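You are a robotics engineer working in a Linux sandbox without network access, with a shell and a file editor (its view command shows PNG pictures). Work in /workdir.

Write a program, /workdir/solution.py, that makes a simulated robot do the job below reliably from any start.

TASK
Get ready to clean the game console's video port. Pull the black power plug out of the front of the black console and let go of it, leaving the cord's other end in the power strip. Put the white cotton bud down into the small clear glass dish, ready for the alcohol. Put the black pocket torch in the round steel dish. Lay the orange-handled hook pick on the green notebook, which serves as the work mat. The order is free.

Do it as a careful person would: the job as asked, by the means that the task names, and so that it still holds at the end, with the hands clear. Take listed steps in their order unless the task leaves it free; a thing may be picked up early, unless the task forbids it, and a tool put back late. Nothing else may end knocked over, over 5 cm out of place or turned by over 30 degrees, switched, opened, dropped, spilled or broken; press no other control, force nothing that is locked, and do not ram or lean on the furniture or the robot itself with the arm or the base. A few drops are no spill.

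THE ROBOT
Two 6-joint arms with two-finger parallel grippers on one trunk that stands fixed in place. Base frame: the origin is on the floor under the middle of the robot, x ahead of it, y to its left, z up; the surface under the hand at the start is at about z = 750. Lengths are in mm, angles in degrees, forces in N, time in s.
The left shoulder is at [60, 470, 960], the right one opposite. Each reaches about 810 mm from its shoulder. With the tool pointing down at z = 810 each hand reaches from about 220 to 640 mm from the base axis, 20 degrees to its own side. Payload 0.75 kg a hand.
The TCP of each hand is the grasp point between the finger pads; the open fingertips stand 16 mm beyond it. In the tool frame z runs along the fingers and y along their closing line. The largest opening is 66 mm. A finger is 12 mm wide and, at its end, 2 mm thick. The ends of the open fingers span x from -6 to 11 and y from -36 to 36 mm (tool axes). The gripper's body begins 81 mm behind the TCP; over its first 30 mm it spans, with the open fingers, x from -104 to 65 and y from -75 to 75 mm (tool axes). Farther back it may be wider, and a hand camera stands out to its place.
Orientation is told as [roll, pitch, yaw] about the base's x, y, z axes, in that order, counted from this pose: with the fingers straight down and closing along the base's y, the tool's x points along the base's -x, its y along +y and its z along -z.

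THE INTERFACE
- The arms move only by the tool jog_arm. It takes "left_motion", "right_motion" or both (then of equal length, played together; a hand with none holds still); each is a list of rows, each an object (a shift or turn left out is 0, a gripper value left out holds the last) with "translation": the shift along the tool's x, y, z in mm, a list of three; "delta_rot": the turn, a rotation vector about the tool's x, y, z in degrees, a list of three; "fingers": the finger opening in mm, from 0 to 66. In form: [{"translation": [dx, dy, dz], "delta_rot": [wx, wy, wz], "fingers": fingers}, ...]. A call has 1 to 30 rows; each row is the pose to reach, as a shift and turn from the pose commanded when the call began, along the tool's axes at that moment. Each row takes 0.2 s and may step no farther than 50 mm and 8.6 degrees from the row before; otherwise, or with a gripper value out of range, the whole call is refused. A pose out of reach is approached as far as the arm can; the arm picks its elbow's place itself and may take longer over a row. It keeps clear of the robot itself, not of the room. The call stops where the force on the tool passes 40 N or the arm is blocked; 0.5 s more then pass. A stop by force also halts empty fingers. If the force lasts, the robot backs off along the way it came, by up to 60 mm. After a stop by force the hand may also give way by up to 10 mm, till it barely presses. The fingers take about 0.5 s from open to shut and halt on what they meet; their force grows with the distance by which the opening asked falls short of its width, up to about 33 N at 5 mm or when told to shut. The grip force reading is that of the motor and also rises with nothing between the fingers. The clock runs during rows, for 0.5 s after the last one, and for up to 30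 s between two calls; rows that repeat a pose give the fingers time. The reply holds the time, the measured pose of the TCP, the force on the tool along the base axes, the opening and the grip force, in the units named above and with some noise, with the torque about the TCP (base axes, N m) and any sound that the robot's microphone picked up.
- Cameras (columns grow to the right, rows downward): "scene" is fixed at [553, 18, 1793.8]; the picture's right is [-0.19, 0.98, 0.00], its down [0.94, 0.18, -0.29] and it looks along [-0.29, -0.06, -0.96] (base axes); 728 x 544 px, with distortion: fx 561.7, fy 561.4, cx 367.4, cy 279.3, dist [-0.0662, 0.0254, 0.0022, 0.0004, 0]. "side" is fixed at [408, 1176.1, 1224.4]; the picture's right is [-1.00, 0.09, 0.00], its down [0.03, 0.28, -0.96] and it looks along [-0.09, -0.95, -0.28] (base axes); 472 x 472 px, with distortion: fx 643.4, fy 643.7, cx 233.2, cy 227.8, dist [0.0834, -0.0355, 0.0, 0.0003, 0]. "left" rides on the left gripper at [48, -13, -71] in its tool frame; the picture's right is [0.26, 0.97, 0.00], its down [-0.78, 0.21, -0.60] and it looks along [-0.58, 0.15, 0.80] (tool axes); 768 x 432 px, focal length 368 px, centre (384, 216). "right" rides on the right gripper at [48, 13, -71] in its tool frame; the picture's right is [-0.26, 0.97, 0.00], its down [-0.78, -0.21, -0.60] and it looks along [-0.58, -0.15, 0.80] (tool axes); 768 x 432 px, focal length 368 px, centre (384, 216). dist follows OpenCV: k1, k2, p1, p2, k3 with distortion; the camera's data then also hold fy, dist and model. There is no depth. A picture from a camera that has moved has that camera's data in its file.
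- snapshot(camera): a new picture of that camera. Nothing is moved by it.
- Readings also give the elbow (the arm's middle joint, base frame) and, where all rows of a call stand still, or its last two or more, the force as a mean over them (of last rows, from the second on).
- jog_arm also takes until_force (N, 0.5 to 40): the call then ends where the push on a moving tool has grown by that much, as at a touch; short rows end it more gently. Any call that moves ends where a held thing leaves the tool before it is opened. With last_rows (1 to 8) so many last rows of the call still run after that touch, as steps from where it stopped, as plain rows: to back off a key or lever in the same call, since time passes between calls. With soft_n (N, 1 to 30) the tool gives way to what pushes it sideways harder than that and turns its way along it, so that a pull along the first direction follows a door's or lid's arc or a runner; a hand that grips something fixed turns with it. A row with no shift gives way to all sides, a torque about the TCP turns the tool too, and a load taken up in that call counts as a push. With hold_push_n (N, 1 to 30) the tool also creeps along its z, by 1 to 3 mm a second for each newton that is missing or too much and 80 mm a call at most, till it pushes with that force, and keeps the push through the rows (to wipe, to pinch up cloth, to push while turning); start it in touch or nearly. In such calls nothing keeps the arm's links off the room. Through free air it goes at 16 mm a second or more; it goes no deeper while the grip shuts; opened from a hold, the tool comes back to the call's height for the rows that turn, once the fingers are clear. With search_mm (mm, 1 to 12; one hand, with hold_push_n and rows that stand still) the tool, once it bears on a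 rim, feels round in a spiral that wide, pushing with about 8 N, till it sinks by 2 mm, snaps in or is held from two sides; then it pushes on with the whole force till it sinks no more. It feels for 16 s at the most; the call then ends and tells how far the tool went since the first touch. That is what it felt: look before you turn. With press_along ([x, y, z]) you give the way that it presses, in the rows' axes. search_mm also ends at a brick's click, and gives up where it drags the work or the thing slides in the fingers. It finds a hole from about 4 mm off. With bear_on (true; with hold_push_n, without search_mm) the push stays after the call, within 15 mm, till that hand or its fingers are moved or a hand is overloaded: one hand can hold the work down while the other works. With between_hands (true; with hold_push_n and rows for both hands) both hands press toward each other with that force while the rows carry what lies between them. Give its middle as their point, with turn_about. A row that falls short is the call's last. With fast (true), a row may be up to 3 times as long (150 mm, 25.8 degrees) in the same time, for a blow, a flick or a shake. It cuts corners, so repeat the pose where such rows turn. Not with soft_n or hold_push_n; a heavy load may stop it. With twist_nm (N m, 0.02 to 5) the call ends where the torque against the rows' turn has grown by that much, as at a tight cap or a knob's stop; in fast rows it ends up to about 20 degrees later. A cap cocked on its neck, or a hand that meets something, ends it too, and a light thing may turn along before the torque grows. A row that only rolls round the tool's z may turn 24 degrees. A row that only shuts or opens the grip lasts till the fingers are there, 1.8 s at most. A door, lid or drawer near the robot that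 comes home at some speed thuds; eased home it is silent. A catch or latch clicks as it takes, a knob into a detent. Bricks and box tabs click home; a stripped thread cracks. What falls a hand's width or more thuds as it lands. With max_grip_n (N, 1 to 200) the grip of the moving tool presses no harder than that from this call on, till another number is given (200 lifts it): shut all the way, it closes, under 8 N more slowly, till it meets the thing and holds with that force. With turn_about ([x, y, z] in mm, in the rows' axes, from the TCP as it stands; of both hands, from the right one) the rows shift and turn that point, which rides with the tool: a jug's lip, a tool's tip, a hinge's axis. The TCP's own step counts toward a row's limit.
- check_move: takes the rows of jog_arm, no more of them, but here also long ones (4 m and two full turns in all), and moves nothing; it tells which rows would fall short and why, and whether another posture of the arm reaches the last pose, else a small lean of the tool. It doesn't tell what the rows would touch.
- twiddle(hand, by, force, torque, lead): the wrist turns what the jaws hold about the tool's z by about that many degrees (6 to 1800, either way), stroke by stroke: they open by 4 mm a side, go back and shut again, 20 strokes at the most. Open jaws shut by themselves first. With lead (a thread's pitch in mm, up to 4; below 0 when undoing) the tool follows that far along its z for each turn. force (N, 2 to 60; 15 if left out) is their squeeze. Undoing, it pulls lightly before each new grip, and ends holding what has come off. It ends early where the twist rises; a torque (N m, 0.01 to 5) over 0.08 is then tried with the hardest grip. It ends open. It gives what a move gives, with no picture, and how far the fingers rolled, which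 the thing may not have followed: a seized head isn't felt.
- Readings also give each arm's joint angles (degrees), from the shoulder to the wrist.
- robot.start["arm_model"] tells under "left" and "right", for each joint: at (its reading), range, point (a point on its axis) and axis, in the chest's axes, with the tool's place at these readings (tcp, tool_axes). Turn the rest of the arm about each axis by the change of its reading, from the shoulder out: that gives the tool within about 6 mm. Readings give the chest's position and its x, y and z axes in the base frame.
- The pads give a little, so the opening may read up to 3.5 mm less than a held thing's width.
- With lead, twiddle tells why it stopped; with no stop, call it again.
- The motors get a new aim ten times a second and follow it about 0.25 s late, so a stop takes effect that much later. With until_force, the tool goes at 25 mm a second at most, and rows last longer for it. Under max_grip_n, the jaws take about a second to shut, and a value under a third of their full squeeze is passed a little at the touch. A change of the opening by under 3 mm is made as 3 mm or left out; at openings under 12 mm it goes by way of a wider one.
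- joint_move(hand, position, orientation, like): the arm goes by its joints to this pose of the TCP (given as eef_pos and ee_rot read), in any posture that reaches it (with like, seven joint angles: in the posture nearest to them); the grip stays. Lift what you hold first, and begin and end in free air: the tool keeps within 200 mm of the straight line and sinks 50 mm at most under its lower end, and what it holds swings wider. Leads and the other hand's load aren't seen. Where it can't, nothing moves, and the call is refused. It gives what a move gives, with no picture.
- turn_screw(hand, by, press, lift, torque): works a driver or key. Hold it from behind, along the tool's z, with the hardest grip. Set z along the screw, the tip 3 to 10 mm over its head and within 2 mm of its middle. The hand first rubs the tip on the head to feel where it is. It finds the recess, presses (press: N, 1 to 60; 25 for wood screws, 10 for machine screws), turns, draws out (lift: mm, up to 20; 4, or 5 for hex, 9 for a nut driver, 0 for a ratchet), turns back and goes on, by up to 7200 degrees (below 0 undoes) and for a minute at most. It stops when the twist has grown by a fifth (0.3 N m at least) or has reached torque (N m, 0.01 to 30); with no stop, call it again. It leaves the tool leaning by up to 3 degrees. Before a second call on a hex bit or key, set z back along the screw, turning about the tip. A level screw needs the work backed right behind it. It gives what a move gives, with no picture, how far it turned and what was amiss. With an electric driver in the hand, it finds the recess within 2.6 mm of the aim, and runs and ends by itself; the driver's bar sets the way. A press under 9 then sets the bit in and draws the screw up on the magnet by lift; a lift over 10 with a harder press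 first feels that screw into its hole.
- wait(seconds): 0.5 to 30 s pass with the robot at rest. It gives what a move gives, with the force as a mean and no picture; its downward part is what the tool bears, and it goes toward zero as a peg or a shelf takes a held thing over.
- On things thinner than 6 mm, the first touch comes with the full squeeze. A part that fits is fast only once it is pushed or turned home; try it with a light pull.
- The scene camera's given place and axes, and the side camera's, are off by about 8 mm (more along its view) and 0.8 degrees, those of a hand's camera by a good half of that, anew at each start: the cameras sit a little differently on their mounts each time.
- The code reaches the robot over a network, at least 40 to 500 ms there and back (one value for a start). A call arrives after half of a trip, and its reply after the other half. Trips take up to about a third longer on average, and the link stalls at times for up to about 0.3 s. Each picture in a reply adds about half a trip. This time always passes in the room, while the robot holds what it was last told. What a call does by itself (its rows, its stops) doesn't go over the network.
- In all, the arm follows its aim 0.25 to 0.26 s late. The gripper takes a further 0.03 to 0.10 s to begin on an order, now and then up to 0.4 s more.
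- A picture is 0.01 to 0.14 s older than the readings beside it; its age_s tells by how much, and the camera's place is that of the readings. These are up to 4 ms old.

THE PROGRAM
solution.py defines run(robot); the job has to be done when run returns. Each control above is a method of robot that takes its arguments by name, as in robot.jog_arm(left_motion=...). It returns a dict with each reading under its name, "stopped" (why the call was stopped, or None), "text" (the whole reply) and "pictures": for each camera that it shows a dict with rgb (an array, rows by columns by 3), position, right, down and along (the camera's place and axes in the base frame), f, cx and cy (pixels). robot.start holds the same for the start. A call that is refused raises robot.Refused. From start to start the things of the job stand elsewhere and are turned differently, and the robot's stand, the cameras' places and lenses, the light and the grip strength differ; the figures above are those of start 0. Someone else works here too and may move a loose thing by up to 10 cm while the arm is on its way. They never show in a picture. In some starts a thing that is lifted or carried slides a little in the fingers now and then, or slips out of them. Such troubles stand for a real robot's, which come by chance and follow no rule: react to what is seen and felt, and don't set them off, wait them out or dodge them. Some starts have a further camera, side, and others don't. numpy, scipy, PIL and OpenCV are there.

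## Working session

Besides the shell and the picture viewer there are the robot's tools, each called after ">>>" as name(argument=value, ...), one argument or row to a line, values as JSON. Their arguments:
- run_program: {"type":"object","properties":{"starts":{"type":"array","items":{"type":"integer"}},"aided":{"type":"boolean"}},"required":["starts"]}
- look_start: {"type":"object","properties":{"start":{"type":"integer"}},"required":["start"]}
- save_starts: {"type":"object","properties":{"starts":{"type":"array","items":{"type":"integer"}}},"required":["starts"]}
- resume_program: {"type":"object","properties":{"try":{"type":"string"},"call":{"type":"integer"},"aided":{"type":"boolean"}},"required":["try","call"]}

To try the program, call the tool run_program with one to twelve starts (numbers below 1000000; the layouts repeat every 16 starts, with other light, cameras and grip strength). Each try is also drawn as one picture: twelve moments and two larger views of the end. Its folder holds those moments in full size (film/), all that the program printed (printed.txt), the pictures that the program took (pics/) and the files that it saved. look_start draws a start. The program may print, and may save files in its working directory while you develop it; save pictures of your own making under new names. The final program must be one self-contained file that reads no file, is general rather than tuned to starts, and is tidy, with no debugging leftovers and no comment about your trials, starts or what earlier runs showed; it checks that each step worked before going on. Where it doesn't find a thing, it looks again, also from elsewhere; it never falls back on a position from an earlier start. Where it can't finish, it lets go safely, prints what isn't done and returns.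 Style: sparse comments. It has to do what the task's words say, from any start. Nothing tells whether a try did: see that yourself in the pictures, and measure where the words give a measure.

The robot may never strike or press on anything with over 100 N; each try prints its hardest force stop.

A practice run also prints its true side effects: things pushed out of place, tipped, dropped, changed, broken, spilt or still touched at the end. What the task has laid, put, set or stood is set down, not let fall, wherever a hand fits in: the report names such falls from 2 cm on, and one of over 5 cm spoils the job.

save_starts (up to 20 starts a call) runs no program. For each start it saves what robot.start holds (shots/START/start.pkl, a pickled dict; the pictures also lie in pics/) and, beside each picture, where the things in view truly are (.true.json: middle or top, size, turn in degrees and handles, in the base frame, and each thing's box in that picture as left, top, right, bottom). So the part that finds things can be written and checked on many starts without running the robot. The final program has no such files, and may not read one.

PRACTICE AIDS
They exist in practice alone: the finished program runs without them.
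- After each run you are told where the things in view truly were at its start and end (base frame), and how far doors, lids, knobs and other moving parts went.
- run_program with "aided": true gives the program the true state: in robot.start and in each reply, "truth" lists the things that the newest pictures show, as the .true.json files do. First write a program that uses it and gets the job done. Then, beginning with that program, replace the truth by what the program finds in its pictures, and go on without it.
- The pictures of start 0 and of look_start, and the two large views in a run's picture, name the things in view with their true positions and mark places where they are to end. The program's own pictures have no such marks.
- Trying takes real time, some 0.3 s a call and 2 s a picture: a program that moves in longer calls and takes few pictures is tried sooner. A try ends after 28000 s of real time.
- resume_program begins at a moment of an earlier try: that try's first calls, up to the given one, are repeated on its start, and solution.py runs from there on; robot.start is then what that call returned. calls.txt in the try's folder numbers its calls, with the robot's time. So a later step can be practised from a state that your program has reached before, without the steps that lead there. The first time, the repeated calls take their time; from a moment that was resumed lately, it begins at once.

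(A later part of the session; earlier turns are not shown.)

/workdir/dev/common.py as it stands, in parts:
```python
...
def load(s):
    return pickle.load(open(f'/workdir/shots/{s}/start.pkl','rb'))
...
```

```bash
cd /workdir; ls; ls src dev runs; cat src/a_base.py
```

```text
dev
pics
runs
shots
solution.py
src
start0
view
dev:
ba.py
ba2.py
calt.py
camerr.py
chk.py
chk2.py
common.py
lag.py
lib0.py
pnp.py
rl.py
tail_log.py
tail_survey.py
thand.py
tips.py
tsc.py
zoom.py
zoom2.py

runs:
002_start0
003_start0
003_start11
003_start7
004_start16

src:
a_base.py
b_see.py
"""Unplug the console and put the torch, the hook pick and the cotton bud in their places.

Each arm first calibrates its joints and its camera from pictures. Things are found in pictures
warped onto level planes, looked at again from close by, and checked after every step.
Lengths are in mm and angles in degrees.
"""
from dataclasses import dataclass

import cv2
import numpy as np
from scipy.optimize import least_squares
from scipy.spatial.transform import Rotation

TABLE = 750.0
UP = np.array([0.0, 0.0, 1.0])
FINGERS_DOWN = np.diag([-1.0, 1.0, -1.0])
WRIST_TO_TOOL = np.array([[0.0, 0.0, 1.0], [0.0, 1.0, 0.0], [-1.0, 0.0, 0.0]])
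OPEN = 66.0
TIP = 16.0
TIP_CORNER = 6.0

# Joints: waist, shoulder, elbow, forearm roll, wrist pitch, wrist roll.
JOINT_LOW = np.array([-110.0, -150.0, 16.0, -110.0, 12.0, -168.0])
JOINT_HIGH = np.array([110.0, -14.0, 155.0, 110.0, 120.0, 168.0])
# How far the command has to lead a joint against its friction, backward and forward.
LEAD_LOW = np.array([-0.15, -1.5, -0.45, -0.2, -0.2, -0.15])
LEAD_HIGH = np.array([0.15, 0.05, 0.25, 0.2, 0.1, 0.15])


class Trouble(Exception):
    """A step went wrong and has to be begun anew."""


# ---------------------------------------------------------------- geometry

def norm(v):
    return np.linalg.norm(v, axis=-1)


def unit(v):
    return v / norm(v)[..., None]


def euler(order, angles):
    return Rotation.from_euler(order, angles, degrees=True).as_matrix()


def turn(vector):
    return Rotation.from_rotvec(vector, degrees=True).as_matrix()


def turn_vector(matrix):
    return Rotation.from_matrix(matrix).as_rotvec(degrees=True)


def heading(yaw):
    return np.array([np.cos(np.radians(yaw)), np.sin(np.radians(yaw)), 0.0])


def yaw_of(v):
    return float(np.degrees(np.arctan2(v[1], v[0])))


def wrap(angle, period=360.0):
    return (angle + period / 2) % period - period / 2


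def attitude(yaw, tilt=0.0):
    """Tool axes with the fingers leaning toward `yaw` by `tilt` and closing level, across it."""
    return euler("ZY", [yaw, -tilt]) @ FINGERS_DOWN


def hull_points(xs, ys, zs):
    return np.array([[x, y, z] for x in xs for y in ys for z in zs], float)


def finger_section(gap, side, z):
    """Corners of one finger's cross-section at tool height z."""
    back = TIP - z
    half, thick = 6.0 + 0.3 * back, 2.5 + 0.33 * back
    return hull_points((-half, half), (side * gap / 2, side * (gap / 2 + thick)), (z,))


# ---------------------------------------------------------------- cameras

class View:
    """A picture with its camera's place. `hidden` marks what the fingers cover."""

    def __init__(self, picture, position=None, axes=None):
        self.rgb = np.ascontiguousarray(picture["rgb"])
        given = np.array([picture["right"], picture["down"], picture["along"]], float).T
        self.axes = Rotation.from_matrix(given).as_matrix() if axes is None else axes
        self.position = np.array(picture["position"], float) if position is None else position
        self.focal = np.array([picture["f"], picture.get("fy", picture["f"])], float)
        self.centre = np.array([picture["cx"], picture["cy"]], float) - 0.5
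        dist = picture.get("dist")
        self.dist = np.zeros(5) if dist is None else np.array(dist, float)
        self.hidden = np.zeros(self.rgb.shape[:2], np.uint8)

    def project(self, points):
        local = (points - self.position) @ self.axes
        x, y = np.moveaxis(local[..., :2] / np.maximum(local[..., 2:], 1e-3), -1, 0)
        k1, k2, p1, p2, k3 = self.dist
        r = np.minimum(x * x + y * y, 2.0)
        gain = 1 + r * (k1 + r * (k2 + r * k3))
        u = x * gain + 2 * p1 * x * y + p2 * (r + 2 * x * x)
        v = y * gain + 2 * p2 * x * y + p1 * (r + 2 * y * y)
        return np.stack([u, v], -1) * self.focal + self.centre

    def rays(self, pixels):
        flat = (np.asarray(pixels, float) - self.centre) / self.focal
        return unit(np.concatenate([flat, np.ones_like(flat[..., :1])], -1) @ self.axes.T)


class Chart:
    """A view warped onto the level plane at height z; rows run along x and columns along y."""

    def __init__(self, view, z, low, high, step):
        self.low, self.z, self.step = np.array(low[:2], float), z, step
        xs, ys = (np.arange(a, b, step) for a, b in zip(self.low, high[:2]))
        points = np.stack([*np.meshgrid(xs, ys, indexing="ij"), np.full((len(xs), len(ys)), z)], -1)
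        pixels = np.clip(view.project(points), -50, 5000).astype(np.float32)
        rays = points - view.position
        distance = norm(rays)
        steep = -rays[..., 2] / distance
        self.rgb = cv2.remap(view.rgb, pixels, None, cv2.INTER_LINEAR, borderMode=cv2.BORDER_REPLICATE).astype(np.float32)
        self.gray = self.rgb.mean(2)
        self.valid = (cv2.remap(1 - view.hidden, pixels, None, cv2.INTER_NEAREST) > 0) & (steep > 0.25)

    def point(self, row, col):
        row, col = np.asarray(row, float), np.asarray(col, float)
        return np.stack([self.low[0] + row * self.step, self.low[1] + col * self.step, np.full(row.shape, self.z)], -1)


# ---------------------------------------------------------------- calibration

def fingertip_pixels(views, guesses):
    """The near corners of the open fingertips: the fingers are what stays dark in all views."""
    bright = np.sort([cv2.GaussianBlur(v.rgb.max(2), (0, 0), 0.8) for v in views], axis=0)[-2].astype(float)
    middle = np.mean(guesses, axis=0)
    found = []
    for guess in guesses:
        left, top = np.maximum(guess - 50, 0).astype(int)
        patch = bright[top:top + 100, left:left + 100]
        dark = patch < (np.percentile(patch, 2) + np.percentile(patch, 70)) / 2
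        count, labels, stats, _ = cv2.connectedComponentsWithStats(dark.astype(np.uint8))
        rows, cols = np.nonzero(labels == 1 + np.argmax(stats[1:, cv2.CC_STAT_AREA]))
        inward = np.sign(middle[0] - guess[0]) * (1.0 if guess[1] < middle[1] else 0.6)
        best = np.argsort(inward * cols - rows)[-3:]
        found.append([left + cols[best].mean(), top + rows[best].mean()])
    return np.array(found), bright


def feature_tracks(views):
    """Rows of (view, track, column, row) for spots that several views show."""
    sift = cv2.SIFT_create(contrastThreshold=0.012)
    places, spots, marks = [], [], []
    for view in views:
        chart = Chart(view, TABLE + 20, (180, view.position[1] - 450), (880, view.position[1] + 450), 0.9)
        gray = np.uint8(np.clip(150 * (chart.gray / np.median(chart.gray[chart.valid])) ** 0.7, 0, 255))
        keys = sift.detect(gray, cv2.erode(np.uint8(chart.valid), np.ones((7, 7), np.uint8)))
        keys = [cv2.KeyPoint(*k.pt, k.size, 0, k.response, k.octave) for k in {k.pt: k for k in keys}.values() if k.size < 16]
        keys, mark = sift.compute(gray, keys)
        places.append(chart.point(*(np.array([k.pt for k in keys]).reshape(-1, 2) - 0.25).T[::-1]))
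        spots.append(view.project(places[-1]))
        marks.append(mark)
    parent = {}

    def root(node):
        while parent.setdefault(node, node) != node:
            node = parent[node]
        return node

    for i, view in enumerate(views):
        for j in range(i):
            if min(len(spots[i]), len(spots[j])) < 10:
                continue
            near = np.uint8(norm(places[i][:, None] - places[j]) < 70)
            best = cv2.BFMatcher().knnMatch(marks[i], marks[j], k=2, mask=near)
            pairs = np.array([(m[0].queryIdx, m[0].trainIdx) for m in best
                              if len(m) == 2 and m[0].distance < min(0.7 * m[1].distance, 250)], int).reshape(-1, 2)
            if len(pairs) < 12:
                continue
            flat = [(spots[k][pairs[:, n]] - view.centre) / view.focal for n, k in enumerate((i, j))]
            _, fits = cv2.findEssentialMat(*flat, np.eye(3), cv2.RANSAC, 0.999, 0.8 / view.focal[0])
            if fits is not None and fits.sum() >= 10:
                for a, b in pairs[fits.ravel() > 0]:
                    parent[root((i, a))] = root((j, b))
    groups = {}
    for node in list(parent):
        groups.setdefault(root(node), []).append(node)
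    tracks = [g for g in groups.values() if len({i for i, _ in g}) == len(g)]
    return np.array([(i, t, *spots[i][k]) for t, g in enumerate(tracks) for i, k in g]).reshape(-1, 4)


def triangulate(origins, rays, track):
    """For each ray, the point nearest to all rays of its track."""
    across = np.eye(3) - rays[:, :, None] * rays[:, None, :]
    lhs = np.tile(1e-9 * np.eye(3), (track.max() + 1, 1, 1))
    rhs = np.zeros((track.max() + 1, 3, 1))
    np.add.at(lhs, track, across)
    np.add.at(rhs, track, across @ origins[:, :, None])
    return np.linalg.solve(lhs, rhs)[track, :, 0]


# ---------------------------------------------------------------- arms

class Arm:
    """One arm. Poses are true ones: the joint offsets found by calibration are allowed for."""

    SPREAD = np.array([2.0, 0.4, 0.4, 4.0, 2.0, 2.5, 5.0, 5.0, 5.0, 0.5, 0.5, 0.5])

    def __init__(self, robot, side, readings):
        self.robot, self.side, self.readings = robot, side, readings
        self.sign = 1.0 if side == "left" else -1.0
        model = robot.start["arm_model"][side]
        points = np.array(model["point"] + [model["tcp"]], float)[[1, 3, 5, 7]]
        self.shoulder = points[0] + robot.start["chest position"]
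        self.links = norm(np.diff(points, axis=0))
        position, axes = self.command = self.read_pose()
        camera = View(robot.start["pictures"][side])
        self.given_mount = axes.T @ (camera.position - position), axes.T @ camera.axes
        self.errors = np.zeros(12)
        self.table = TABLE
        self.opening = self.gap
        self.in_step = False

    def forward(self, joints):
        upper = euler("ZY", joints[..., :2])
        fore = euler("ZY", np.stack([joints[..., 0], joints[..., 1] + joints[..., 2]], -1))
        hand = fore @ euler("XYX", joints[..., 3:])
        reach = self.links[0] * upper[..., 0] + self.links[1] * fore[..., 0] + self.links[2] * hand[..., 0]
        return self.shoulder + reach, hand @ WRIST_TO_TOOL

    def inverse(self, position, axes):
        """Joints with the elbow up; a pose out of reach gives a straight elbow."""
        upper, fore, hand = self.links
        wrist = position - hand * axes[..., 2] - self.shoulder
        elbow = np.arccos(np.clip((norm(wrist) ** 2 - upper ** 2 - fore ** 2) / (2 * upper * fore), -1, 1))
        waist = np.arctan2(wrist[..., 1], wrist[..., 0])
        lift = -np.arctan2(wrist[..., 2], norm(wrist[..., :2]))
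        lift = lift - np.arctan2(fore * np.sin(elbow), upper + fore * np.cos(elbow))
        forearm = euler("ZY", np.degrees(np.stack([waist, lift + elbow], -1)))
        m = np.swapaxes(forearm, -1, -2) @ axes @ WRIST_TO_TOOL.T
        bend = np.arccos(np.clip(m[..., 0, 0], -1, 1))
        rolls = np.arctan2(m[..., 1, 0], -m[..., 2, 0]), np.arctan2(m[..., 0, 1], m[..., 0, 2])
        return np.degrees(np.stack([waist, lift, elbow, rolls[0], bend, rolls[1]], -1))

    def slack(self, position, axes):
        """Degrees left to the nearest joint limit; below zero the pose is out of reach."""
        joints = self.inverse(position, axes) - self.errors[:6]
        return np.minimum(joints - JOINT_LOW, JOINT_HIGH - joints).min(-1)

    def read_pose(self):
        rot = euler("xyz", self.readings[self.side + "_ee_rot"]) @ FINGERS_DOWN
        return np.array(self.readings[self.side + "_eef_pos"], float), rot

    @property
    def joints(self):
        return self.inverse(*self.read_pose()) + self.errors[:6]

    @property
    def pose(self):
        return self.forward(self.joints)

    @property
    def gap(self):
        return float(self.readings[self.side + "_finger_gap"])

    def mount(self, errors):
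        return self.given_mount[0] + errors[6:9], turn(errors[9:]) @ self.given_mount[1]

    def jog(self, positions, axes, rest, **options):
        """Command these poses in turn. Returns why the arm was stopped, if it was."""
        poses = list(zip(positions, axes))
        poses += poses[-1:] * rest
        while poses:
            part, poses = poses[:20], poses[20:]
            origin, frame = self.command
            rows = [{"translation": (frame.T @ (p - origin)).tolist(), "delta_rot": turn_vector(frame.T @ r).tolist(),
                     "fingers": self.opening} for p, r in part]
            reply = self.robot.jog_arm(**{self.side + "_motion": rows}, **options)
            self.readings.update(reply)
            if reply["stopped"]:
                self.command, self.in_step = self.read_pose(), False
                return reply["stopped"]
            self.command = part[-1]
        return None

    def follow(self, path, speed, rest):
        """Run along a dense joint path, with the command leading each joint against its friction."""
        motors = path - self.errors[:6]
        lead = self.inverse(*self.command) - motors[0]
        low, high = np.minimum(LEAD_LOW, lead), np.maximum(LEAD_HIGH, lead)
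        commands = [motors[0] + lead]
        for before, after in zip(motors, motors[1:]):
            lead = np.clip(lead + 5 * (after - before), low, high)
            commands.append(after + lead)
        positions, axes = self.forward(np.array(commands))
        turns = norm(turn_vector(np.swapaxes(axes[:-1], 1, 2) @ axes[1:]))
        effort = np.cumsum(np.r_[0, np.maximum(norm(np.diff(positions, axis=0)) / speed, turns / 6.5) + 1e-9])
        count = int(np.ceil(1.25 * effort[-1]))
        share = np.arange(1, count + 1) / count
        share = 0.5 * share + 0.5 * share ** 2 * (3 - 2 * share)
        rows = np.stack([np.interp(share * effort[-1], effort, c) for c in np.array(commands).T], -1)
        stopped = self.jog(*self.forward(rows), rest)
        if stopped:
            raise Trouble(f"the {self.side} arm was stopped: {stopped}")

    def line(self, position, axes=None, speed=25.0, rest=1):
        start, frame = self.pose
        share = np.linspace(0, 1, 40)[:, None]
        spin = np.zeros(3) if axes is None else turn_vector(frame.T @ axes)
        path = self.inverse(start + share * (position - start), frame @ turn(share * spin))
        self.follow(path, speed, rest)

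    def swing(self, joints, speed=38.0, rest=1):
        self.follow(np.linspace(self.joints, joints, 60), speed, rest)

    def settle(self, position, axes, within=1.2, speed=25.0):
        """Go straight to a pose and correct until the readings agree."""
        for _ in range(5):
            self.line(position, axes, speed, rest=2)
            if norm(self.pose[0] - position) < within:
                break

    def resync(self):
        """Make the commanded pose known again, which a stop leaves uncertain. Needs free air."""
        if self.in_step:
            return
        position, axes = self.read_pose()
        angles = Rotation.from_matrix(axes @ FINGERS_DOWN).as_euler("xyz", degrees=True)
        try:
            reply = self.robot.joint_move(hand=self.side, position=position.tolist(), orientation=angles.tolist(),
                                          like=self.readings[self.side + "_joint angles"])
        except self.robot.Refused:
            return
        self.readings.update(reply)
        self.command, self.in_step = (position, axes), not reply["stopped"]

    def fingers(self, opening, rest=2):
        self.opening = float(opening)
        self.jog([self.command[0]], [self.command[1]], rest)

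    def motor_joints(self, view):
        axes = view.axes @ self.given_mount[1].T
        return self.inverse(view.position - axes @ self.given_mount[0], axes)

    def snapshot(self):
        return self.robot.snapshot(camera=self.side)["pictures"][self.side]

    def view(self, picture):
        position, axes = self.forward(self.motor_joints(View(picture)) + self.errors[:6])
        shift, spin = self.mount(self.errors)
        view = View(picture, position + axes @ shift, axes @ spin)
        for side in (-1, 1):
            corners = np.vstack([finger_section(self.gap, side, z) for z in (TIP, -45.0)])
            pixels = view.project(position + corners @ axes.T)
            cv2.fillConvexPoly(view.hidden, cv2.convexHull(np.int32(np.clip(pixels, -9000, 9000))), 1)
        view.hidden = cv2.dilate(view.hidden, np.ones((11, 11), np.uint8))
        return view

    def look(self):
        return self.view(self.snapshot())

    def calibrate(self, pictures):
        """Fit joint offsets and camera mount to pictures taken with open fingers. True if they fit."""
        views = [View(p) for p in pictures]
        motors = np.array([self.motor_joints(v) for v in views])
        read_positions = self.forward(motors)[0]
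        focal, centre = views[0].focal, views[0].centre
        corners = np.array([[TIP_CORNER, side * OPEN / 2, TIP] for side in (-1, 1)])

        def corner_pixels(errors):
            shift, spin = self.mount(errors)
            local = (corners - shift) @ spin
            return local[:, :2] / local[:, 2:] * focal + centre

        tips, bright = fingertip_pixels(views, corner_pixels(np.zeros(12)))
        for view in views:
            view.hidden = cv2.dilate(np.uint8(bright < 0.4 * np.percentile(bright, 75)), np.ones((9, 9), np.uint8))
        seen = feature_tracks(views)

        def misfit(errors):
            positions, axes = self.forward(motors + errors[:6])
            shift, spin = self.mount(errors)
            index, flat = seen[:, 0].astype(int), (seen[:, 2:] - centre) / focal
            origins, frames = (positions + axes @ shift)[index], (axes @ spin)[index]
            rays = unit(np.einsum("nij,nj->ni", frames, np.c_[flat, np.ones(len(flat))]))
            points = triangulate(origins, rays, seen[:, 1].astype(int))
            local = np.einsum("nji,nj->ni", frames, points - origins)
            return (local[:, :2] / np.maximum(local[:, 2:], 20) - flat) * focal

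        def residuals(errors, scale):
            off = misfit(errors).ravel() / scale
            drift = (self.forward(motors + errors[:6])[0] - read_positions).mean(0)
            return np.r_[1.5 * np.sign(off) * np.sqrt(np.log1p(off ** 2)), (corner_pixels(errors) - tips).ravel() / 0.5,
                         errors / self.SPREAD, drift / 4]

        errors = np.zeros(12)
        for scale, limit in ((5.0, 6.0), (1.5, 2.5), (0.7, 2.0)):
            if len(seen) < 60:
                return False
            errors = least_squares(residuals, errors, args=(scale,), x_scale=self.SPREAD, max_nfev=15).x
            seen = seen[~np.isin(seen[:, 1], seen[norm(misfit(errors)) > limit, 1])]
        self.errors = errors
        return len(seen) >= 150 and np.median(norm(misfit(errors))) < 0.7
```

```bash
cd /workdir; cat src/b_see.py
```

```text
# ---------------------------------------------------------------- finding things

@dataclass
class Spot:
    """Where a thing was seen. `whole` tells that nothing hid a part of it."""
    position: np.ndarray
    yaw: float = 0.0
    score: float = 0.0
    whole: bool = True


def ramp(value, low, high):
    return np.clip((value - low) / (high - low), 0, 1).astype(np.float32)


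def blur(chart, image, mm):
    return cv2.GaussianBlur(image, (0, 0), max(mm / chart.step, 0.5))


def correlate(image, kernel):
    return cv2.filter2D(np.float32(image), -1, np.float32(kernel), borderType=cv2.BORDER_CONSTANT)


def offsets(chart, radius):
    line = np.arange(-int(radius / chart.step), int(radius / chart.step) + 1) * chart.step
    return np.meshgrid(line, line, indexing="ij")


def peaks(chart, score, least, apart):
    score, found = score.copy(), []
    while len(found) < 4 and score.max() >= least:
        row, col = np.unravel_index(score.argmax(), score.shape)
        found.append((row, col))
        cv2.circle(score, (int(col), int(row)), int(apart / chart.step), -9.0, -1)
    return found


def table_level(chart):
    """How bright the bare table is around each place."""
    usual = np.percentile(chart.gray[chart.valid], 70)
    stride = max(1, int(6 / chart.step))
    small = np.uint8(np.where(chart.valid, chart.gray, usual)[::stride, ::stride])
    return np.maximum(cv2.resize(cv2.medianBlur(small, 17), chart.gray.shape[::-1]), 0.45 * usual).astype(np.float32)


def bright_lines(chart, mm):
    """By what share each place is brighter than what lies within `mm` of it, and that ground."""
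    gray = blur(chart, chart.gray, 0.7)
    size = 2 * int(mm / chart.step) + 1
    ground = cv2.morphologyEx(gray, cv2.MORPH_OPEN, cv2.getStructuringElement(cv2.MORPH_ELLIPSE, (size, size)))
    return (gray - ground) / (ground + 15), ground


def orange(chart):
    red, green, blue = np.moveaxis(chart.rgb, 2, 0)
    return ramp((red - np.maximum(green, blue)) / (red + 12), 0.22, 0.36)


def find_bars(chart, evidence, length, width, least, margin=8.0):
    """Bars of this size filled with evidence and clear of it all round, the best first."""
    evidence = evidence * chart.valid
    inner = evidence + 0.35 * ~chart.valid
    x, y = offsets(chart, np.hypot(length, width) / 2 + 2 * margin)
    best, best_yaw = np.full(evidence.shape, -9, np.float32), np.zeros(evidence.shape)
    for yaw in np.arange(0, 180, np.clip(90 * width / length, 4, 10)):
        c, s, _ = heading(yaw)
        along, across = np.abs(x * c + y * s) - length / 2, np.abs(y * c - x * s) - width / 2
        inside = (along <= 0) & (across <= 0)
        flanks = (along <= 0) & (across > 3) & (across <= 3 + margin)
        ends = (along > 3) & (along <= 3 + margin) & (across <= 0)
        score = correlate(inner, inside / inside.sum()) - correlate(evidence, flanks / flanks.sum() + 0.5 * ends / ends.sum())
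        best_yaw[score > best] = yaw
        best = np.maximum(best, score)
    return [trim_bar(chart, evidence, Spot(chart.point(*at), best_yaw[at], float(best[at])), length, width)
            for at in peaks(chart, best, least, 0.6 * length)]


def bar_frame(chart, spot):
    apart = chart.point(*np.indices(chart.gray.shape)) - spot.position
    return apart @ heading(spot.yaw), apart @ heading(spot.yaw + 90)


def trim_bar(chart, evidence, spot, length, width):
    """Centre a bar on its evidence, if all of it is in view."""
    for _ in range(3):
        along, across = bar_frame(chart, spot)
        box = (np.abs(along) < length / 2 + 7) & (np.abs(across) < width / 2 + 3)
        core = box & (np.abs(along) < length / 2 + 3) & (np.abs(across) < max(0.35 * width, 2))
        spot.whole = bool(chart.valid[core].mean() > 0.985)
        along, across, weight = along[box], across[box], evidence[box] ** 2
        if (weight > 0.25).sum() < 10 or width > length / 2:
            break
        slope, shift = np.polyfit(along, across, 1, w=np.sqrt(weight))
        middle = np.mean(np.percentile(along[weight > 0.25], [1.5, 98.5])) if spot.whole else 0.0
        spot.position = spot.position + middle * heading(spot.yaw) + (shift + slope * middle) * heading(spot.yaw + 90)
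        spot.yaw += np.degrees(np.arctan(slope))
    return spot


def ring_score(chart, radius, width):
    """For each centre, how well edges run along a circle round it, and the share of it in view."""
    gray = np.log(blur(chart, chart.gray, 0.4 * width) + 10)
    down, right = np.gradient(gray)
    power = down ** 2 + right ** 2
    valid = cv2.erode(np.uint8(chart.valid), np.ones((5, 5), np.uint8))
    gain = valid / (power + 3 * np.median(power[chart.valid]) + 1e-7)
    x, y = offsets(chart, radius + 3 * width)
    ring = np.exp(-0.5 * ((np.hypot(x, y) - radius) / width) ** 2)
    ring, angle = ring / ring.sum(), 2 * np.arctan2(y, x)
    score = correlate((down ** 2 - right ** 2) * gain, ring * np.cos(angle)) + correlate(2 * down * right * gain, ring * np.sin(angle))
    share = correlate(valid, ring)
    return score / np.maximum(share, 0.7), share


def find_torch(view, low, high, z):
    chart = Chart(view, z + 10, low, high, 1.5)
    if chart.valid.sum() < 200:
        return []
    button = orange(chart) * chart.valid
    dark = ramp(chart.gray / table_level(chart), 0.52, 0.36)
    spots = find_bars(chart, np.maximum(dark, button), 110, 18, 0.5)
    for spot in spots:
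        along, across = bar_frame(chart, spot)
        area = button[(np.abs(along) < 55) & (np.abs(across) < 10)].sum() * chart.step ** 2
        spot.score += 0.2 * (15 < area < 160) - (area > 300)
    return sorted((s for s in spots if s.score > 0.55), key=lambda s: -s.score)


def find_pick(view, low, high, z):
    """The pick's handle; the yaw points along the shaft, where the handle has its neck."""
    chart = Chart(view, z + 8.5, low, high, 1.0)
    evidence = orange(chart)
    spots = find_bars(chart, evidence, 65, 15, 0.55)
    for spot in spots:
        along, across = bar_frame(chart, spot)
        ahead, behind = (evidence[(np.abs(along - at) < 7) & (np.abs(across) < 12)].sum() for at in (21, -21))
        spot.yaw += 180 * (ahead > behind)
    return spots


def find_bud(view, low, high, z):
    chart = Chart(view, z + 2.5, low, high, 1.0)
    if chart.valid.sum() < 200:
        return []
    lines, ground = bright_lines(chart, 4)
    level = table_level(chart)
    tint = (chart.rgb[..., 0] - chart.rgb[..., 2]) / (chart.gray + 10)
    white = ramp(np.abs(blur(chart, tint, 0.7) - np.median(tint[chart.valid])), 0.25, 0.15)
    evidence = ramp(lines, 0.025, 0.085) * ramp(ground / level, 0.55, 0.7) * ramp(chart.gray / level, 0.93, 1.03) * white
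    return find_bars(chart, evidence, 75, 2.8, 0.45, margin=6.0)


def find_notebook(view, low, high, z):
    chart = Chart(view, z + 13, low, high, 3.0)
    red, green, blue = np.moveaxis(chart.rgb, 2, 0)
    evidence = ramp((green - np.maximum(red, blue)) / (green + 12), 0.07, 0.15)
    evidence = cv2.morphologyEx(evidence, cv2.MORPH_CLOSE, np.ones((7, 7), np.uint8))
    return find_bars(chart, evidence, 210, 148, 0.5)


def find_steel_dish(view, low, high, z):
    rim, floor = (Chart(view, z + height, low, high, 1.0) for height in (41, 10))
    if min(rim.valid.sum(), floor.valid.sum()) < 200:
        return []
    score, share = ring_score(rim, 73.0, 1.6)
    score = score + 0.5 * ring_score(floor, 63.0, 2.0)[0]
    return [Spot(rim.point(*at), 0.0, float(score[at]), bool(share[at] > 0.6)) for at in peaks(rim, score, 0.45, 80)]


def find_glass(view, low, high, z):
    """The glass shows as a rim circle over a floor circle, and tints the table a little green."""
    coarse = view.position[2] - z > 600
    step, width = (1.0, 1.6) if coarse else (0.6, 0.9)
    rim, floor = (Chart(view, z + height, low, high, step) for height in (33.5, 4))
    if min(rim.valid.sum(), floor.valid.sum()) < 200:
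        return []
    score, share = ring_score(rim, 22.8, width)
    score = score + 0.7 * ring_score(floor, 19.5, 1.3 * width)[0]
    distance = np.hypot(*offsets(rim, 40))
    disc, around = distance < 20, (distance > 30) & (distance < 40)
    plain = ramp(rim.gray / table_level(rim), 0.55, 0.75) * ramp(np.ptp(rim.rgb, axis=2) / (rim.gray + 10), 0.45, 0.3)
    tint = np.log((rim.rgb[..., 1] + 10) / (rim.rgb[..., 0] + 10))
    weight = plain * rim.valid
    inside, outside = (correlate(tint * weight, k) / (correlate(weight, k) + 1) for k in (disc, around))
    score += 6 * np.clip(inside - outside, -0.02, 0.025) - correlate((1 - plain) * rim.valid, disc / disc.sum())
    return [Spot(rim.point(*at), 0.0, float(score[at]), bool(share[at] > 0.75)) for at in peaks(rim, score, 0.25, 30)]


def find_console(view, low, high, z):
    """The console's light bar, with the teal stripe to its left; the yaw points from front to back."""
    chart = Chart(view, z + 56, low, high, 0.8)
    if chart.valid.sum() < 200:
        return []
    red, green, blue = np.moveaxis(chart.rgb, 2, 0)
    lines = bright_lines(chart, 4)[0]
    light = ramp(lines, 0.25, 0.6) * ramp((red - blue) / (red + 12), 0.08, 0.2)
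    teal = ramp((np.minimum(green, blue) - red) / (green + 12), 0.1, 0.22) * chart.valid
    spots = []
    for spot in find_bars(chart, light, 43, 3.5, 0.45, margin=6.0):
        spot.yaw = wrap(spot.yaw + 90, 180)
        along, across = bar_frame(chart, spot)
        stripe = (teal > 0.5) & (along > -22) & (along < 180) & (np.abs(across - 52) < 6 + 0.06 * np.abs(along))
        if stripe.sum() > 60 and np.ptp(along[stripe]) > 50:
            spot.yaw += np.degrees(np.arctan(np.polyfit(along[stripe], across[stripe], 1)[0]))
            spots.append(spot)
    return spots


FINDERS = {"torch": find_torch, "pick": find_pick, "bud": find_bud, "notebook": find_notebook,
           "steel dish": find_steel_dish, "glass": find_glass, "console": find_console}
```

```bash
cd /workdir; for f in common.py tail_log.py tail_survey.py rl.py tsc.py thand.py; do echo "#### $f"; cat dev/$f; done
```

```text
#### common.py
import pickle, json, glob, numpy as np, cv2
def load(s):
    return pickle.load(open(f'/workdir/shots/{s}/start.pkl','rb'))
def truth(s):
    T={}
    for f in glob.glob(f'/workdir/shots/{s}/pics/*.true.json'):
        for t in json.load(open(f))['things']: T.setdefault(t['name'],t)
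    return T
def save(name,rgb): cv2.imwrite(f'/workdir/view/{name}.png',np.ascontiguousarray(rgb[...,::-1]))
def grid(ims,n):
    h=max(i.shape[0] for i in ims); w=max(i.shape[1] for i in ims)
    ims=[np.pad(i,((0,h-i.shape[0]),(0,w-i.shape[1]),(0,0))) for i in ims]
    while len(ims)%n: ims.append(np.zeros_like(ims[0]))
    return np.vstack([np.hstack(ims[i:i+n]) for i in range(0,len(ims),n)])
def runlog(r):
    return pickle.load(open(glob.glob(f'/workdir/runs/{r}*/log.pkl')[0],'rb'))
def pics(L):
    return [(tag,c,p,d) for tag,d in L for c,p in d.get('pictures',{}).items()]
#### tail_log.py


import pickle as _pk
class _Log:
    def __init__(s,robot):
        s.r=robot; s.start=robot.start; s.Refused=robot.Refused; s.log=[('start',{},s.pack(robot.start))]; s.truth={}; s.note(robot.start)
    def pack(s,d):
        d=dict(d)
        if d.get('pictures'): d['pictures']={c:dict(p,rgb=cv2.imencode('.png',np.ascontiguousarray(p['rgb']))[1]) for c,p in d['pictures'].items()}
        return d
    def note(s,d):
        for t in d.get('truth') or []: s.truth[t['name']]=t
    def mark(s,tag,**kw): s.log.append(('mark',dict(kw,tag=tag),{}))
    def __getattr__(s,n):
        def f(**kw):
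            d=getattr(s.r,n)(**kw); s.note(d); s.log.append((n,kw,s.pack(d))); return d
        return f
    def dump(s): _pk.dump(s.log,open('log.pkl','wb'))
#### tail_survey.py
CAL=[((300,330,1000),0,0),((390,190,1000),0,0),((260,130,980),-28,0),((340,370,950),35,0),((410,230,930),0,-18),((340,150,900),-10,14),((300,60,930),-45,0),((400,300,900),20,0)]
def run(robot):
    r=_Log(robot); readings=dict(robot.start)
    try:
        A={s:Arm(r,s,readings) for s in('left','right')}
        park=lambda a:a.swing(a.inverse(np.array([330,a.sign*540,1020.]),attitude(0)))
        for a in A.values(): a.resync(); park(a)
        r.snapshot(camera='scene'); T=dict(r.truth); c=lambda n:np.array(T[n]['centre'],float)
        for a in A.values():
            P=[]; r.mark('cal',side=a.side)
            for p,yaw,tilt in CAL:
                a.swing(a.inverse(np.array(p)*[1.,a.sign,1],attitude(-a.sign*yaw,tilt)),rest=4); P.append(a.snapshot())
            ok=a.calibrate(P); r.mark('caldone',side=a.side,ok=ok,errors=a.errors)
            def look(name,dist,h,yaw,tilt):
                R=attitude(yaw,tilt); f=heading(yaw); cam=c(name)-f*dist; cam[2]=TABLE+h; p=cam-R@a.given_mount[0]
                if a.slack(p,R)<0 or p[0]<215: return
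                hi=a.pose[0].copy(); hi[2]=max(hi[2],900); a.line(hi)
                a.swing(a.inverse(np.r_[p[:2],max(p[2],900)],R)); a.settle(p,R)
                r.mark('look',side=a.side,name=name,goal=(p,R),pose=a.pose,cmd=a.command); a.snapshot()
            rad=lambda n:yaw_of(c(n)-a.shoulder)
            if a.side=='left':
                look('notebook',90,300,rad('notebook'),-10)
                for n in('hook pick','cotton bud'): look(n,90,220,rad(n),0)
            else:
                look('console power plug',170,230,0,0)
                look('console power plug',130,110,0,35)
                for n in('hook pick','cotton bud','small glass dish','pocket torch'): look(n,80,220,rad(n),0)
                look('steel parts dish',70,260,rad('steel parts dish'),-15)
                for n in('hook pick','cotton bud','pocket torch'):
                    look(n,65,150,rad(n)+wrap(T[n]['yaw']-rad(n),180),0)
                look('small glass dish',55,165,rad('small glass dish')+30,0)
            hi=a.pose[0].copy(); hi[2]=max(hi[2],900); a.line(hi); park(a)
    finally: r.dump()
#### rl.py
import sys,os; sys.path.insert(0,'/workdir')
from common import *
np.set_printoptions(suppress=True,linewidth=200,precision=1)
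import types
def source():
    m=types.ModuleType('S'); sys.modules['S']=m
    exec(compile(''.join(open(f).read() for f in sorted(glob.glob('/workdir/src/*.py'))),'S','exec'),m.__dict__); return m
S=source()
def unpack(p): return dict(p,rgb=cv2.imdecode(p['rgb'],cv2.IMREAD_COLOR))
class Fake: pass
def replay(run):
    """yields (kind, kw, reply, arms, truth, mark)"""
    L=runlog(run); f=Fake(); f.start=dict(L[0][2]); f.start['pictures']={c:unpack(p) for c,p in f.start['pictures'].items()}
    rd=dict(f.start); A={s:S.Arm(f,s,rd) for s in('left','right')}; T={}; mark=None
    for kind,kw,d in L:
        for t in d.get('truth') or []: T[t['name']]=t
        if 'left_eef_pos' in d: rd.update(d)
        if kind=='mark':
            mark=kw
            if kw['tag']=='caldone': A[kw['side']].errors=kw['errors']
        yield kind,kw,d,A,T,mark
NAMES={'torch':'pocket torch','pick':'hook pick','bud':'cotton bud','notebook':'notebook','steel dish':'steel parts dish','glass':'small glass dish','console':'console power plug'}
def true_spot(n,T):
    t=T[NAMES[n]]; c=np.array(t['centre'],float); yaw=t['yaw']
    if n=='pick': c=c-35.5*S.heading(yaw)
    if n=='console': c=c+[43,14,0]; yaw=0
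    if n=='notebook': yaw+=90
    return c,yaw
def report(n,spots,T,tol):
    c,yaw=true_spot(n,T); d=[np.linalg.norm((s.position-c)[:2]) for s in spots]
    good=[(s,k) for k,(s,e) in enumerate(zip(spots,d)) if e<tol]; bad=[s.score for s,e in zip(spots,d) if e>=tol]
    if not good: return None,max(bad+[0])
    s=good[0][0]; return (s.score,(s.position-c)[:2],0 if n in('glass','steel dish') else S.wrap(s.yaw-yaw,360 if n=='pick' else 180),s.whole),max(bad+[0])
#### tsc.py
from rl import *
import time
names=sys.argv[1].split(',') if len(sys.argv)>1 else list(NAMES)
starts=sorted(int(x) for x in os.listdir('/workdir/shots'))
for n in names:
    out=[];t0=time.time()
    for s in starts:
        v=S.View(load(s)['pictures']['scene']); T=truth(s)
        lo,hi=((180,-620),(680,460)) if n!='console' else ((500,-450),(900,250))
        g,b=report(n,S.FINDERS[n](v,lo,hi,750.),T,40)
        out.append('%d:%s/%.2f'%(s,'--' if g is None else '%.2f'%g[0]+('!' if abs(g[2])>8 else ''),b))
    print(n,'%.1fs'%((time.time()-t0)/len(starts)),' '.join(out))
#### thand.py
from rl import *
inv={v:k for k,v in NAMES.items()}
for kind,kw,d,A,T,mark in replay(sys.argv[1]):
    if kind=='snapshot' and mark and mark['tag']=='look':
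        v=A[kw['camera']].view(unpack(d['pictures'][kw['camera']])); n=inv[mark['name']]; c=true_spot(n,T)[0]
        print(kw['camera'],n,report(n,S.FINDERS[n](v,c-170,c+170,750.),T,20))
```

View /workdir/start0/pics/000_scene.png

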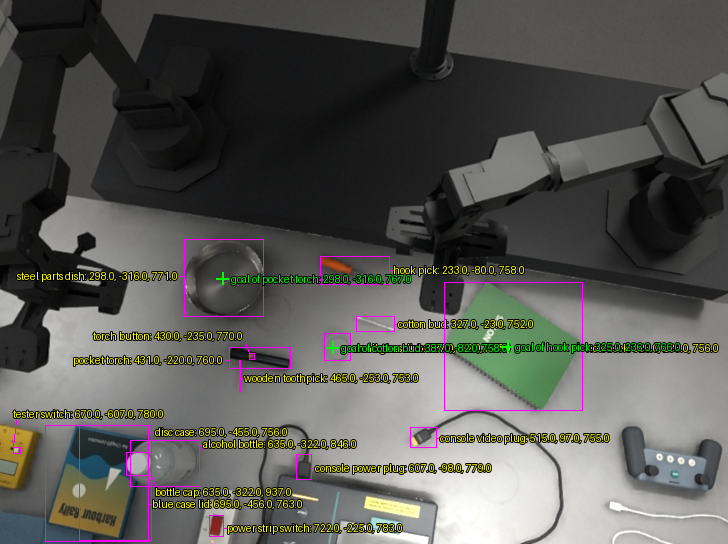

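```bash
cd /workdir; ls runs/004_start16 runs/004_start16/pics | head -80; python3 -c "
import json
d=json.load(open('shots/0/pics/'+[f for f in __import__('os').listdir('shots/0/pics') if 'scene.true' in f][0]))
for t in d['things']: print(t)
print({k:v for k,v in d.items() if k!='things'})
"
```

```text
runs/004_start16:
calls.txt
film
film.png
log.pkl
pics
printed.txt
solution.py

runs/004_start16/pics:
000_left.json
000_left.png
000_right.json
000_right.png
000_scene.json
000_scene.png
000_side.json
000_side.png
006_scene.json
006_scene.png
008_left.json
008_left.png
011_left.json
011_left.png
013_left.json
013_left.png
016_left.json
016_left.png
018_left.json
018_left.png
021_left.json
021_left.png
023_left.json
023_left.png
026_left.json
026_left.png
033_left.json
033_left.png
041_left.json
041_left.png
046_left.json
046_left.png
052_right.json
052_right.png
055_right.json
055_right.png
057_right.json
057_right.png
060_right.json
060_right.png
062_right.json
062_right.png
065_right.json
065_right.png
067_right.json
067_right.png
070_right.json
070_right.png
080_right.json
080_right.png
089_right.json
089_right.png
097_right.json
097_right.png
106_right.json
106_right.png
115_right.json
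115_right.png
125_right.json
125_right.png
130_right.json
130_right.png
139_right.json
139_right.png
148_right.json
148_right.png
158_right.json
158_right.png
167_right.json
167_right.png
{'name': 'console power plug', 'centre': [607.0, -98.0, 779.0], 'size': [22.0, 14.0, 51.0], 'yaw': -90.0, 'tilt': 90, 'foot_top_z': [772.0, 786.0], 'box': [296, 454, 311, 479]}
{'name': 'cotton bud', 'centre': [327.0, -23.0, 752.0], 'size': [76.0, 5.0, 5.0], 'yaw': -99.0, 'tilt': 0, 'foot_top_z': [750.0, 755.0], 'box': [356, 316, 394, 331]}
{'name': 'small glass dish', 'centre': [387.0, -82.0, 767.0], 'size': [47.0, 46.0, 34.0], 'yaw': 152.0, 'tilt': 0, 'foot_top_z': [750.0, 784.0], 'box': [324, 333, 350, 360]}
{'name': 'pocket torch', 'centre': [431.0, -220.0, 760.0], 'size': [110.0, 22.0, 22.0], 'yaw': -91.0, 'tilt': 2, 'foot_top_z': [748.0, 773.0], 'box': [229, 347, 290, 368]}
{'name': 'steel parts dish', 'centre': [298.0, -316.0, 771.0], 'size': [150.0, 146.0, 42.0], 'yaw': 102.0, 'tilt': 0, 'foot_top_z': [750.0, 792.0], 'box': [184, 239, 263, 316]}
{'name': 'hook pick', 'centre': [233.0, -80.0, 758.0], 'size': [136.0, 23.0, 17.0], 'yaw': 79.0, 'tilt': 0, 'foot_top_z': [750.0, 767.0], 'box': [320, 256, 389, 284]}
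{'name': 'notebook', 'centre': [325.0, 236.0, 756.0], 'size': [155.0, 210.0, 13.0], 'yaw': 155.0, 'tilt': 0, 'foot_top_z': [750.0, 763.0], 'box': [444, 282, 582, 410]}
{'name': 'bottle cap', 'centre': [635.0, -322.0, 937.0], 'size': [30.0, 30.0, 18.0], 'yaw': -102.0, 'tilt': 0, 'foot_top_z': [929.0, 946.0], 'box': [126, 452, 151, 475]}
{'name': 'alcohol bottle', 'centre': [635.0, -322.0, 846.0], 'size': [68.0, 67.0, 193.0], 'yaw': -102.0, 'tilt': 0, 'foot_top_z': [750.0, 943.0], 'box': [130, 440, 199, 486]}
{'name': 'torch button', 'centre': [430.0, -235.0, 770.0], 'handles': [[430.0, -235.0, 772.0]], 'moves': 'slides', 'axis': [0.02, -0.02, -1.0], 'now': -0.0, 'shut_open': [0.0, 2.0], 'box': [249, 353, 254, 359]}
{'name': 'wooden toothpick', 'centre': [465.0, -253.0, 753.0], 'size': [65.0, 2.0, 2.0], 'yaw': 13.0, 'tilt': 6, 'foot_top_z': [749.0, 758.0], 'box': [239, 360, 240, 391]}
{'name': 'console video plug', 'centre': [515.0, 97.0, 755.0], 'size': [20.0, 10.0, 48.0], 'yaw': -140.0, 'tilt': 90, 'foot_top_z': [750.0, 760.0], 'box': [410, 427, 436, 447]}
{'name': 'blue case lid', 'centre': [695.0, -456.0, 763.0], 'handles': [[695.0, -523.0, 763.0]], 'moves': 'turns', 'axis': [-1.0, 0.0, 0.0], 'pivot': [695.0, -387.0, 762.0], 'now': -0.0, 'shut_open': [0.0, 178.0], 'box': [45, 425, 148, 541]}
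{'name': 'disc case', 'centre': [695.0, -455.0, 756.0], 'size': [135.0, 171.0, 12.0], 'yaw': -90.0, 'tilt': 0, 'foot_top_z': [750.0, 762.0], 'box': [79, 425, 151, 540]}
{'name': 'tester switch', 'centre': [670.0, -607.0, 780.0], 'handles': [[670.0, -607.0, 782.0]], 'moves': 'slides', 'axis': [0.0, -1.0, 0.0], 'now': 0.0, 'shut_open': [0.0, 12.0], 'box': [13, 447, 20, 453]}
{'name': 'power strip switch', 'centre': [722.0, -225.0, 783.0], 'handles': [[723.0, -225.0, 787.0]], 'moves': 'turns', 'axis': [0.0, 1.0, 0.0], 'pivot': [722.0, -225.0, 782.0], 'now': 12.0, 'shut_open': [-12.0, 12.0], 'box': [209, 515, 223, 536]}
{'time_s': 0.0}
```

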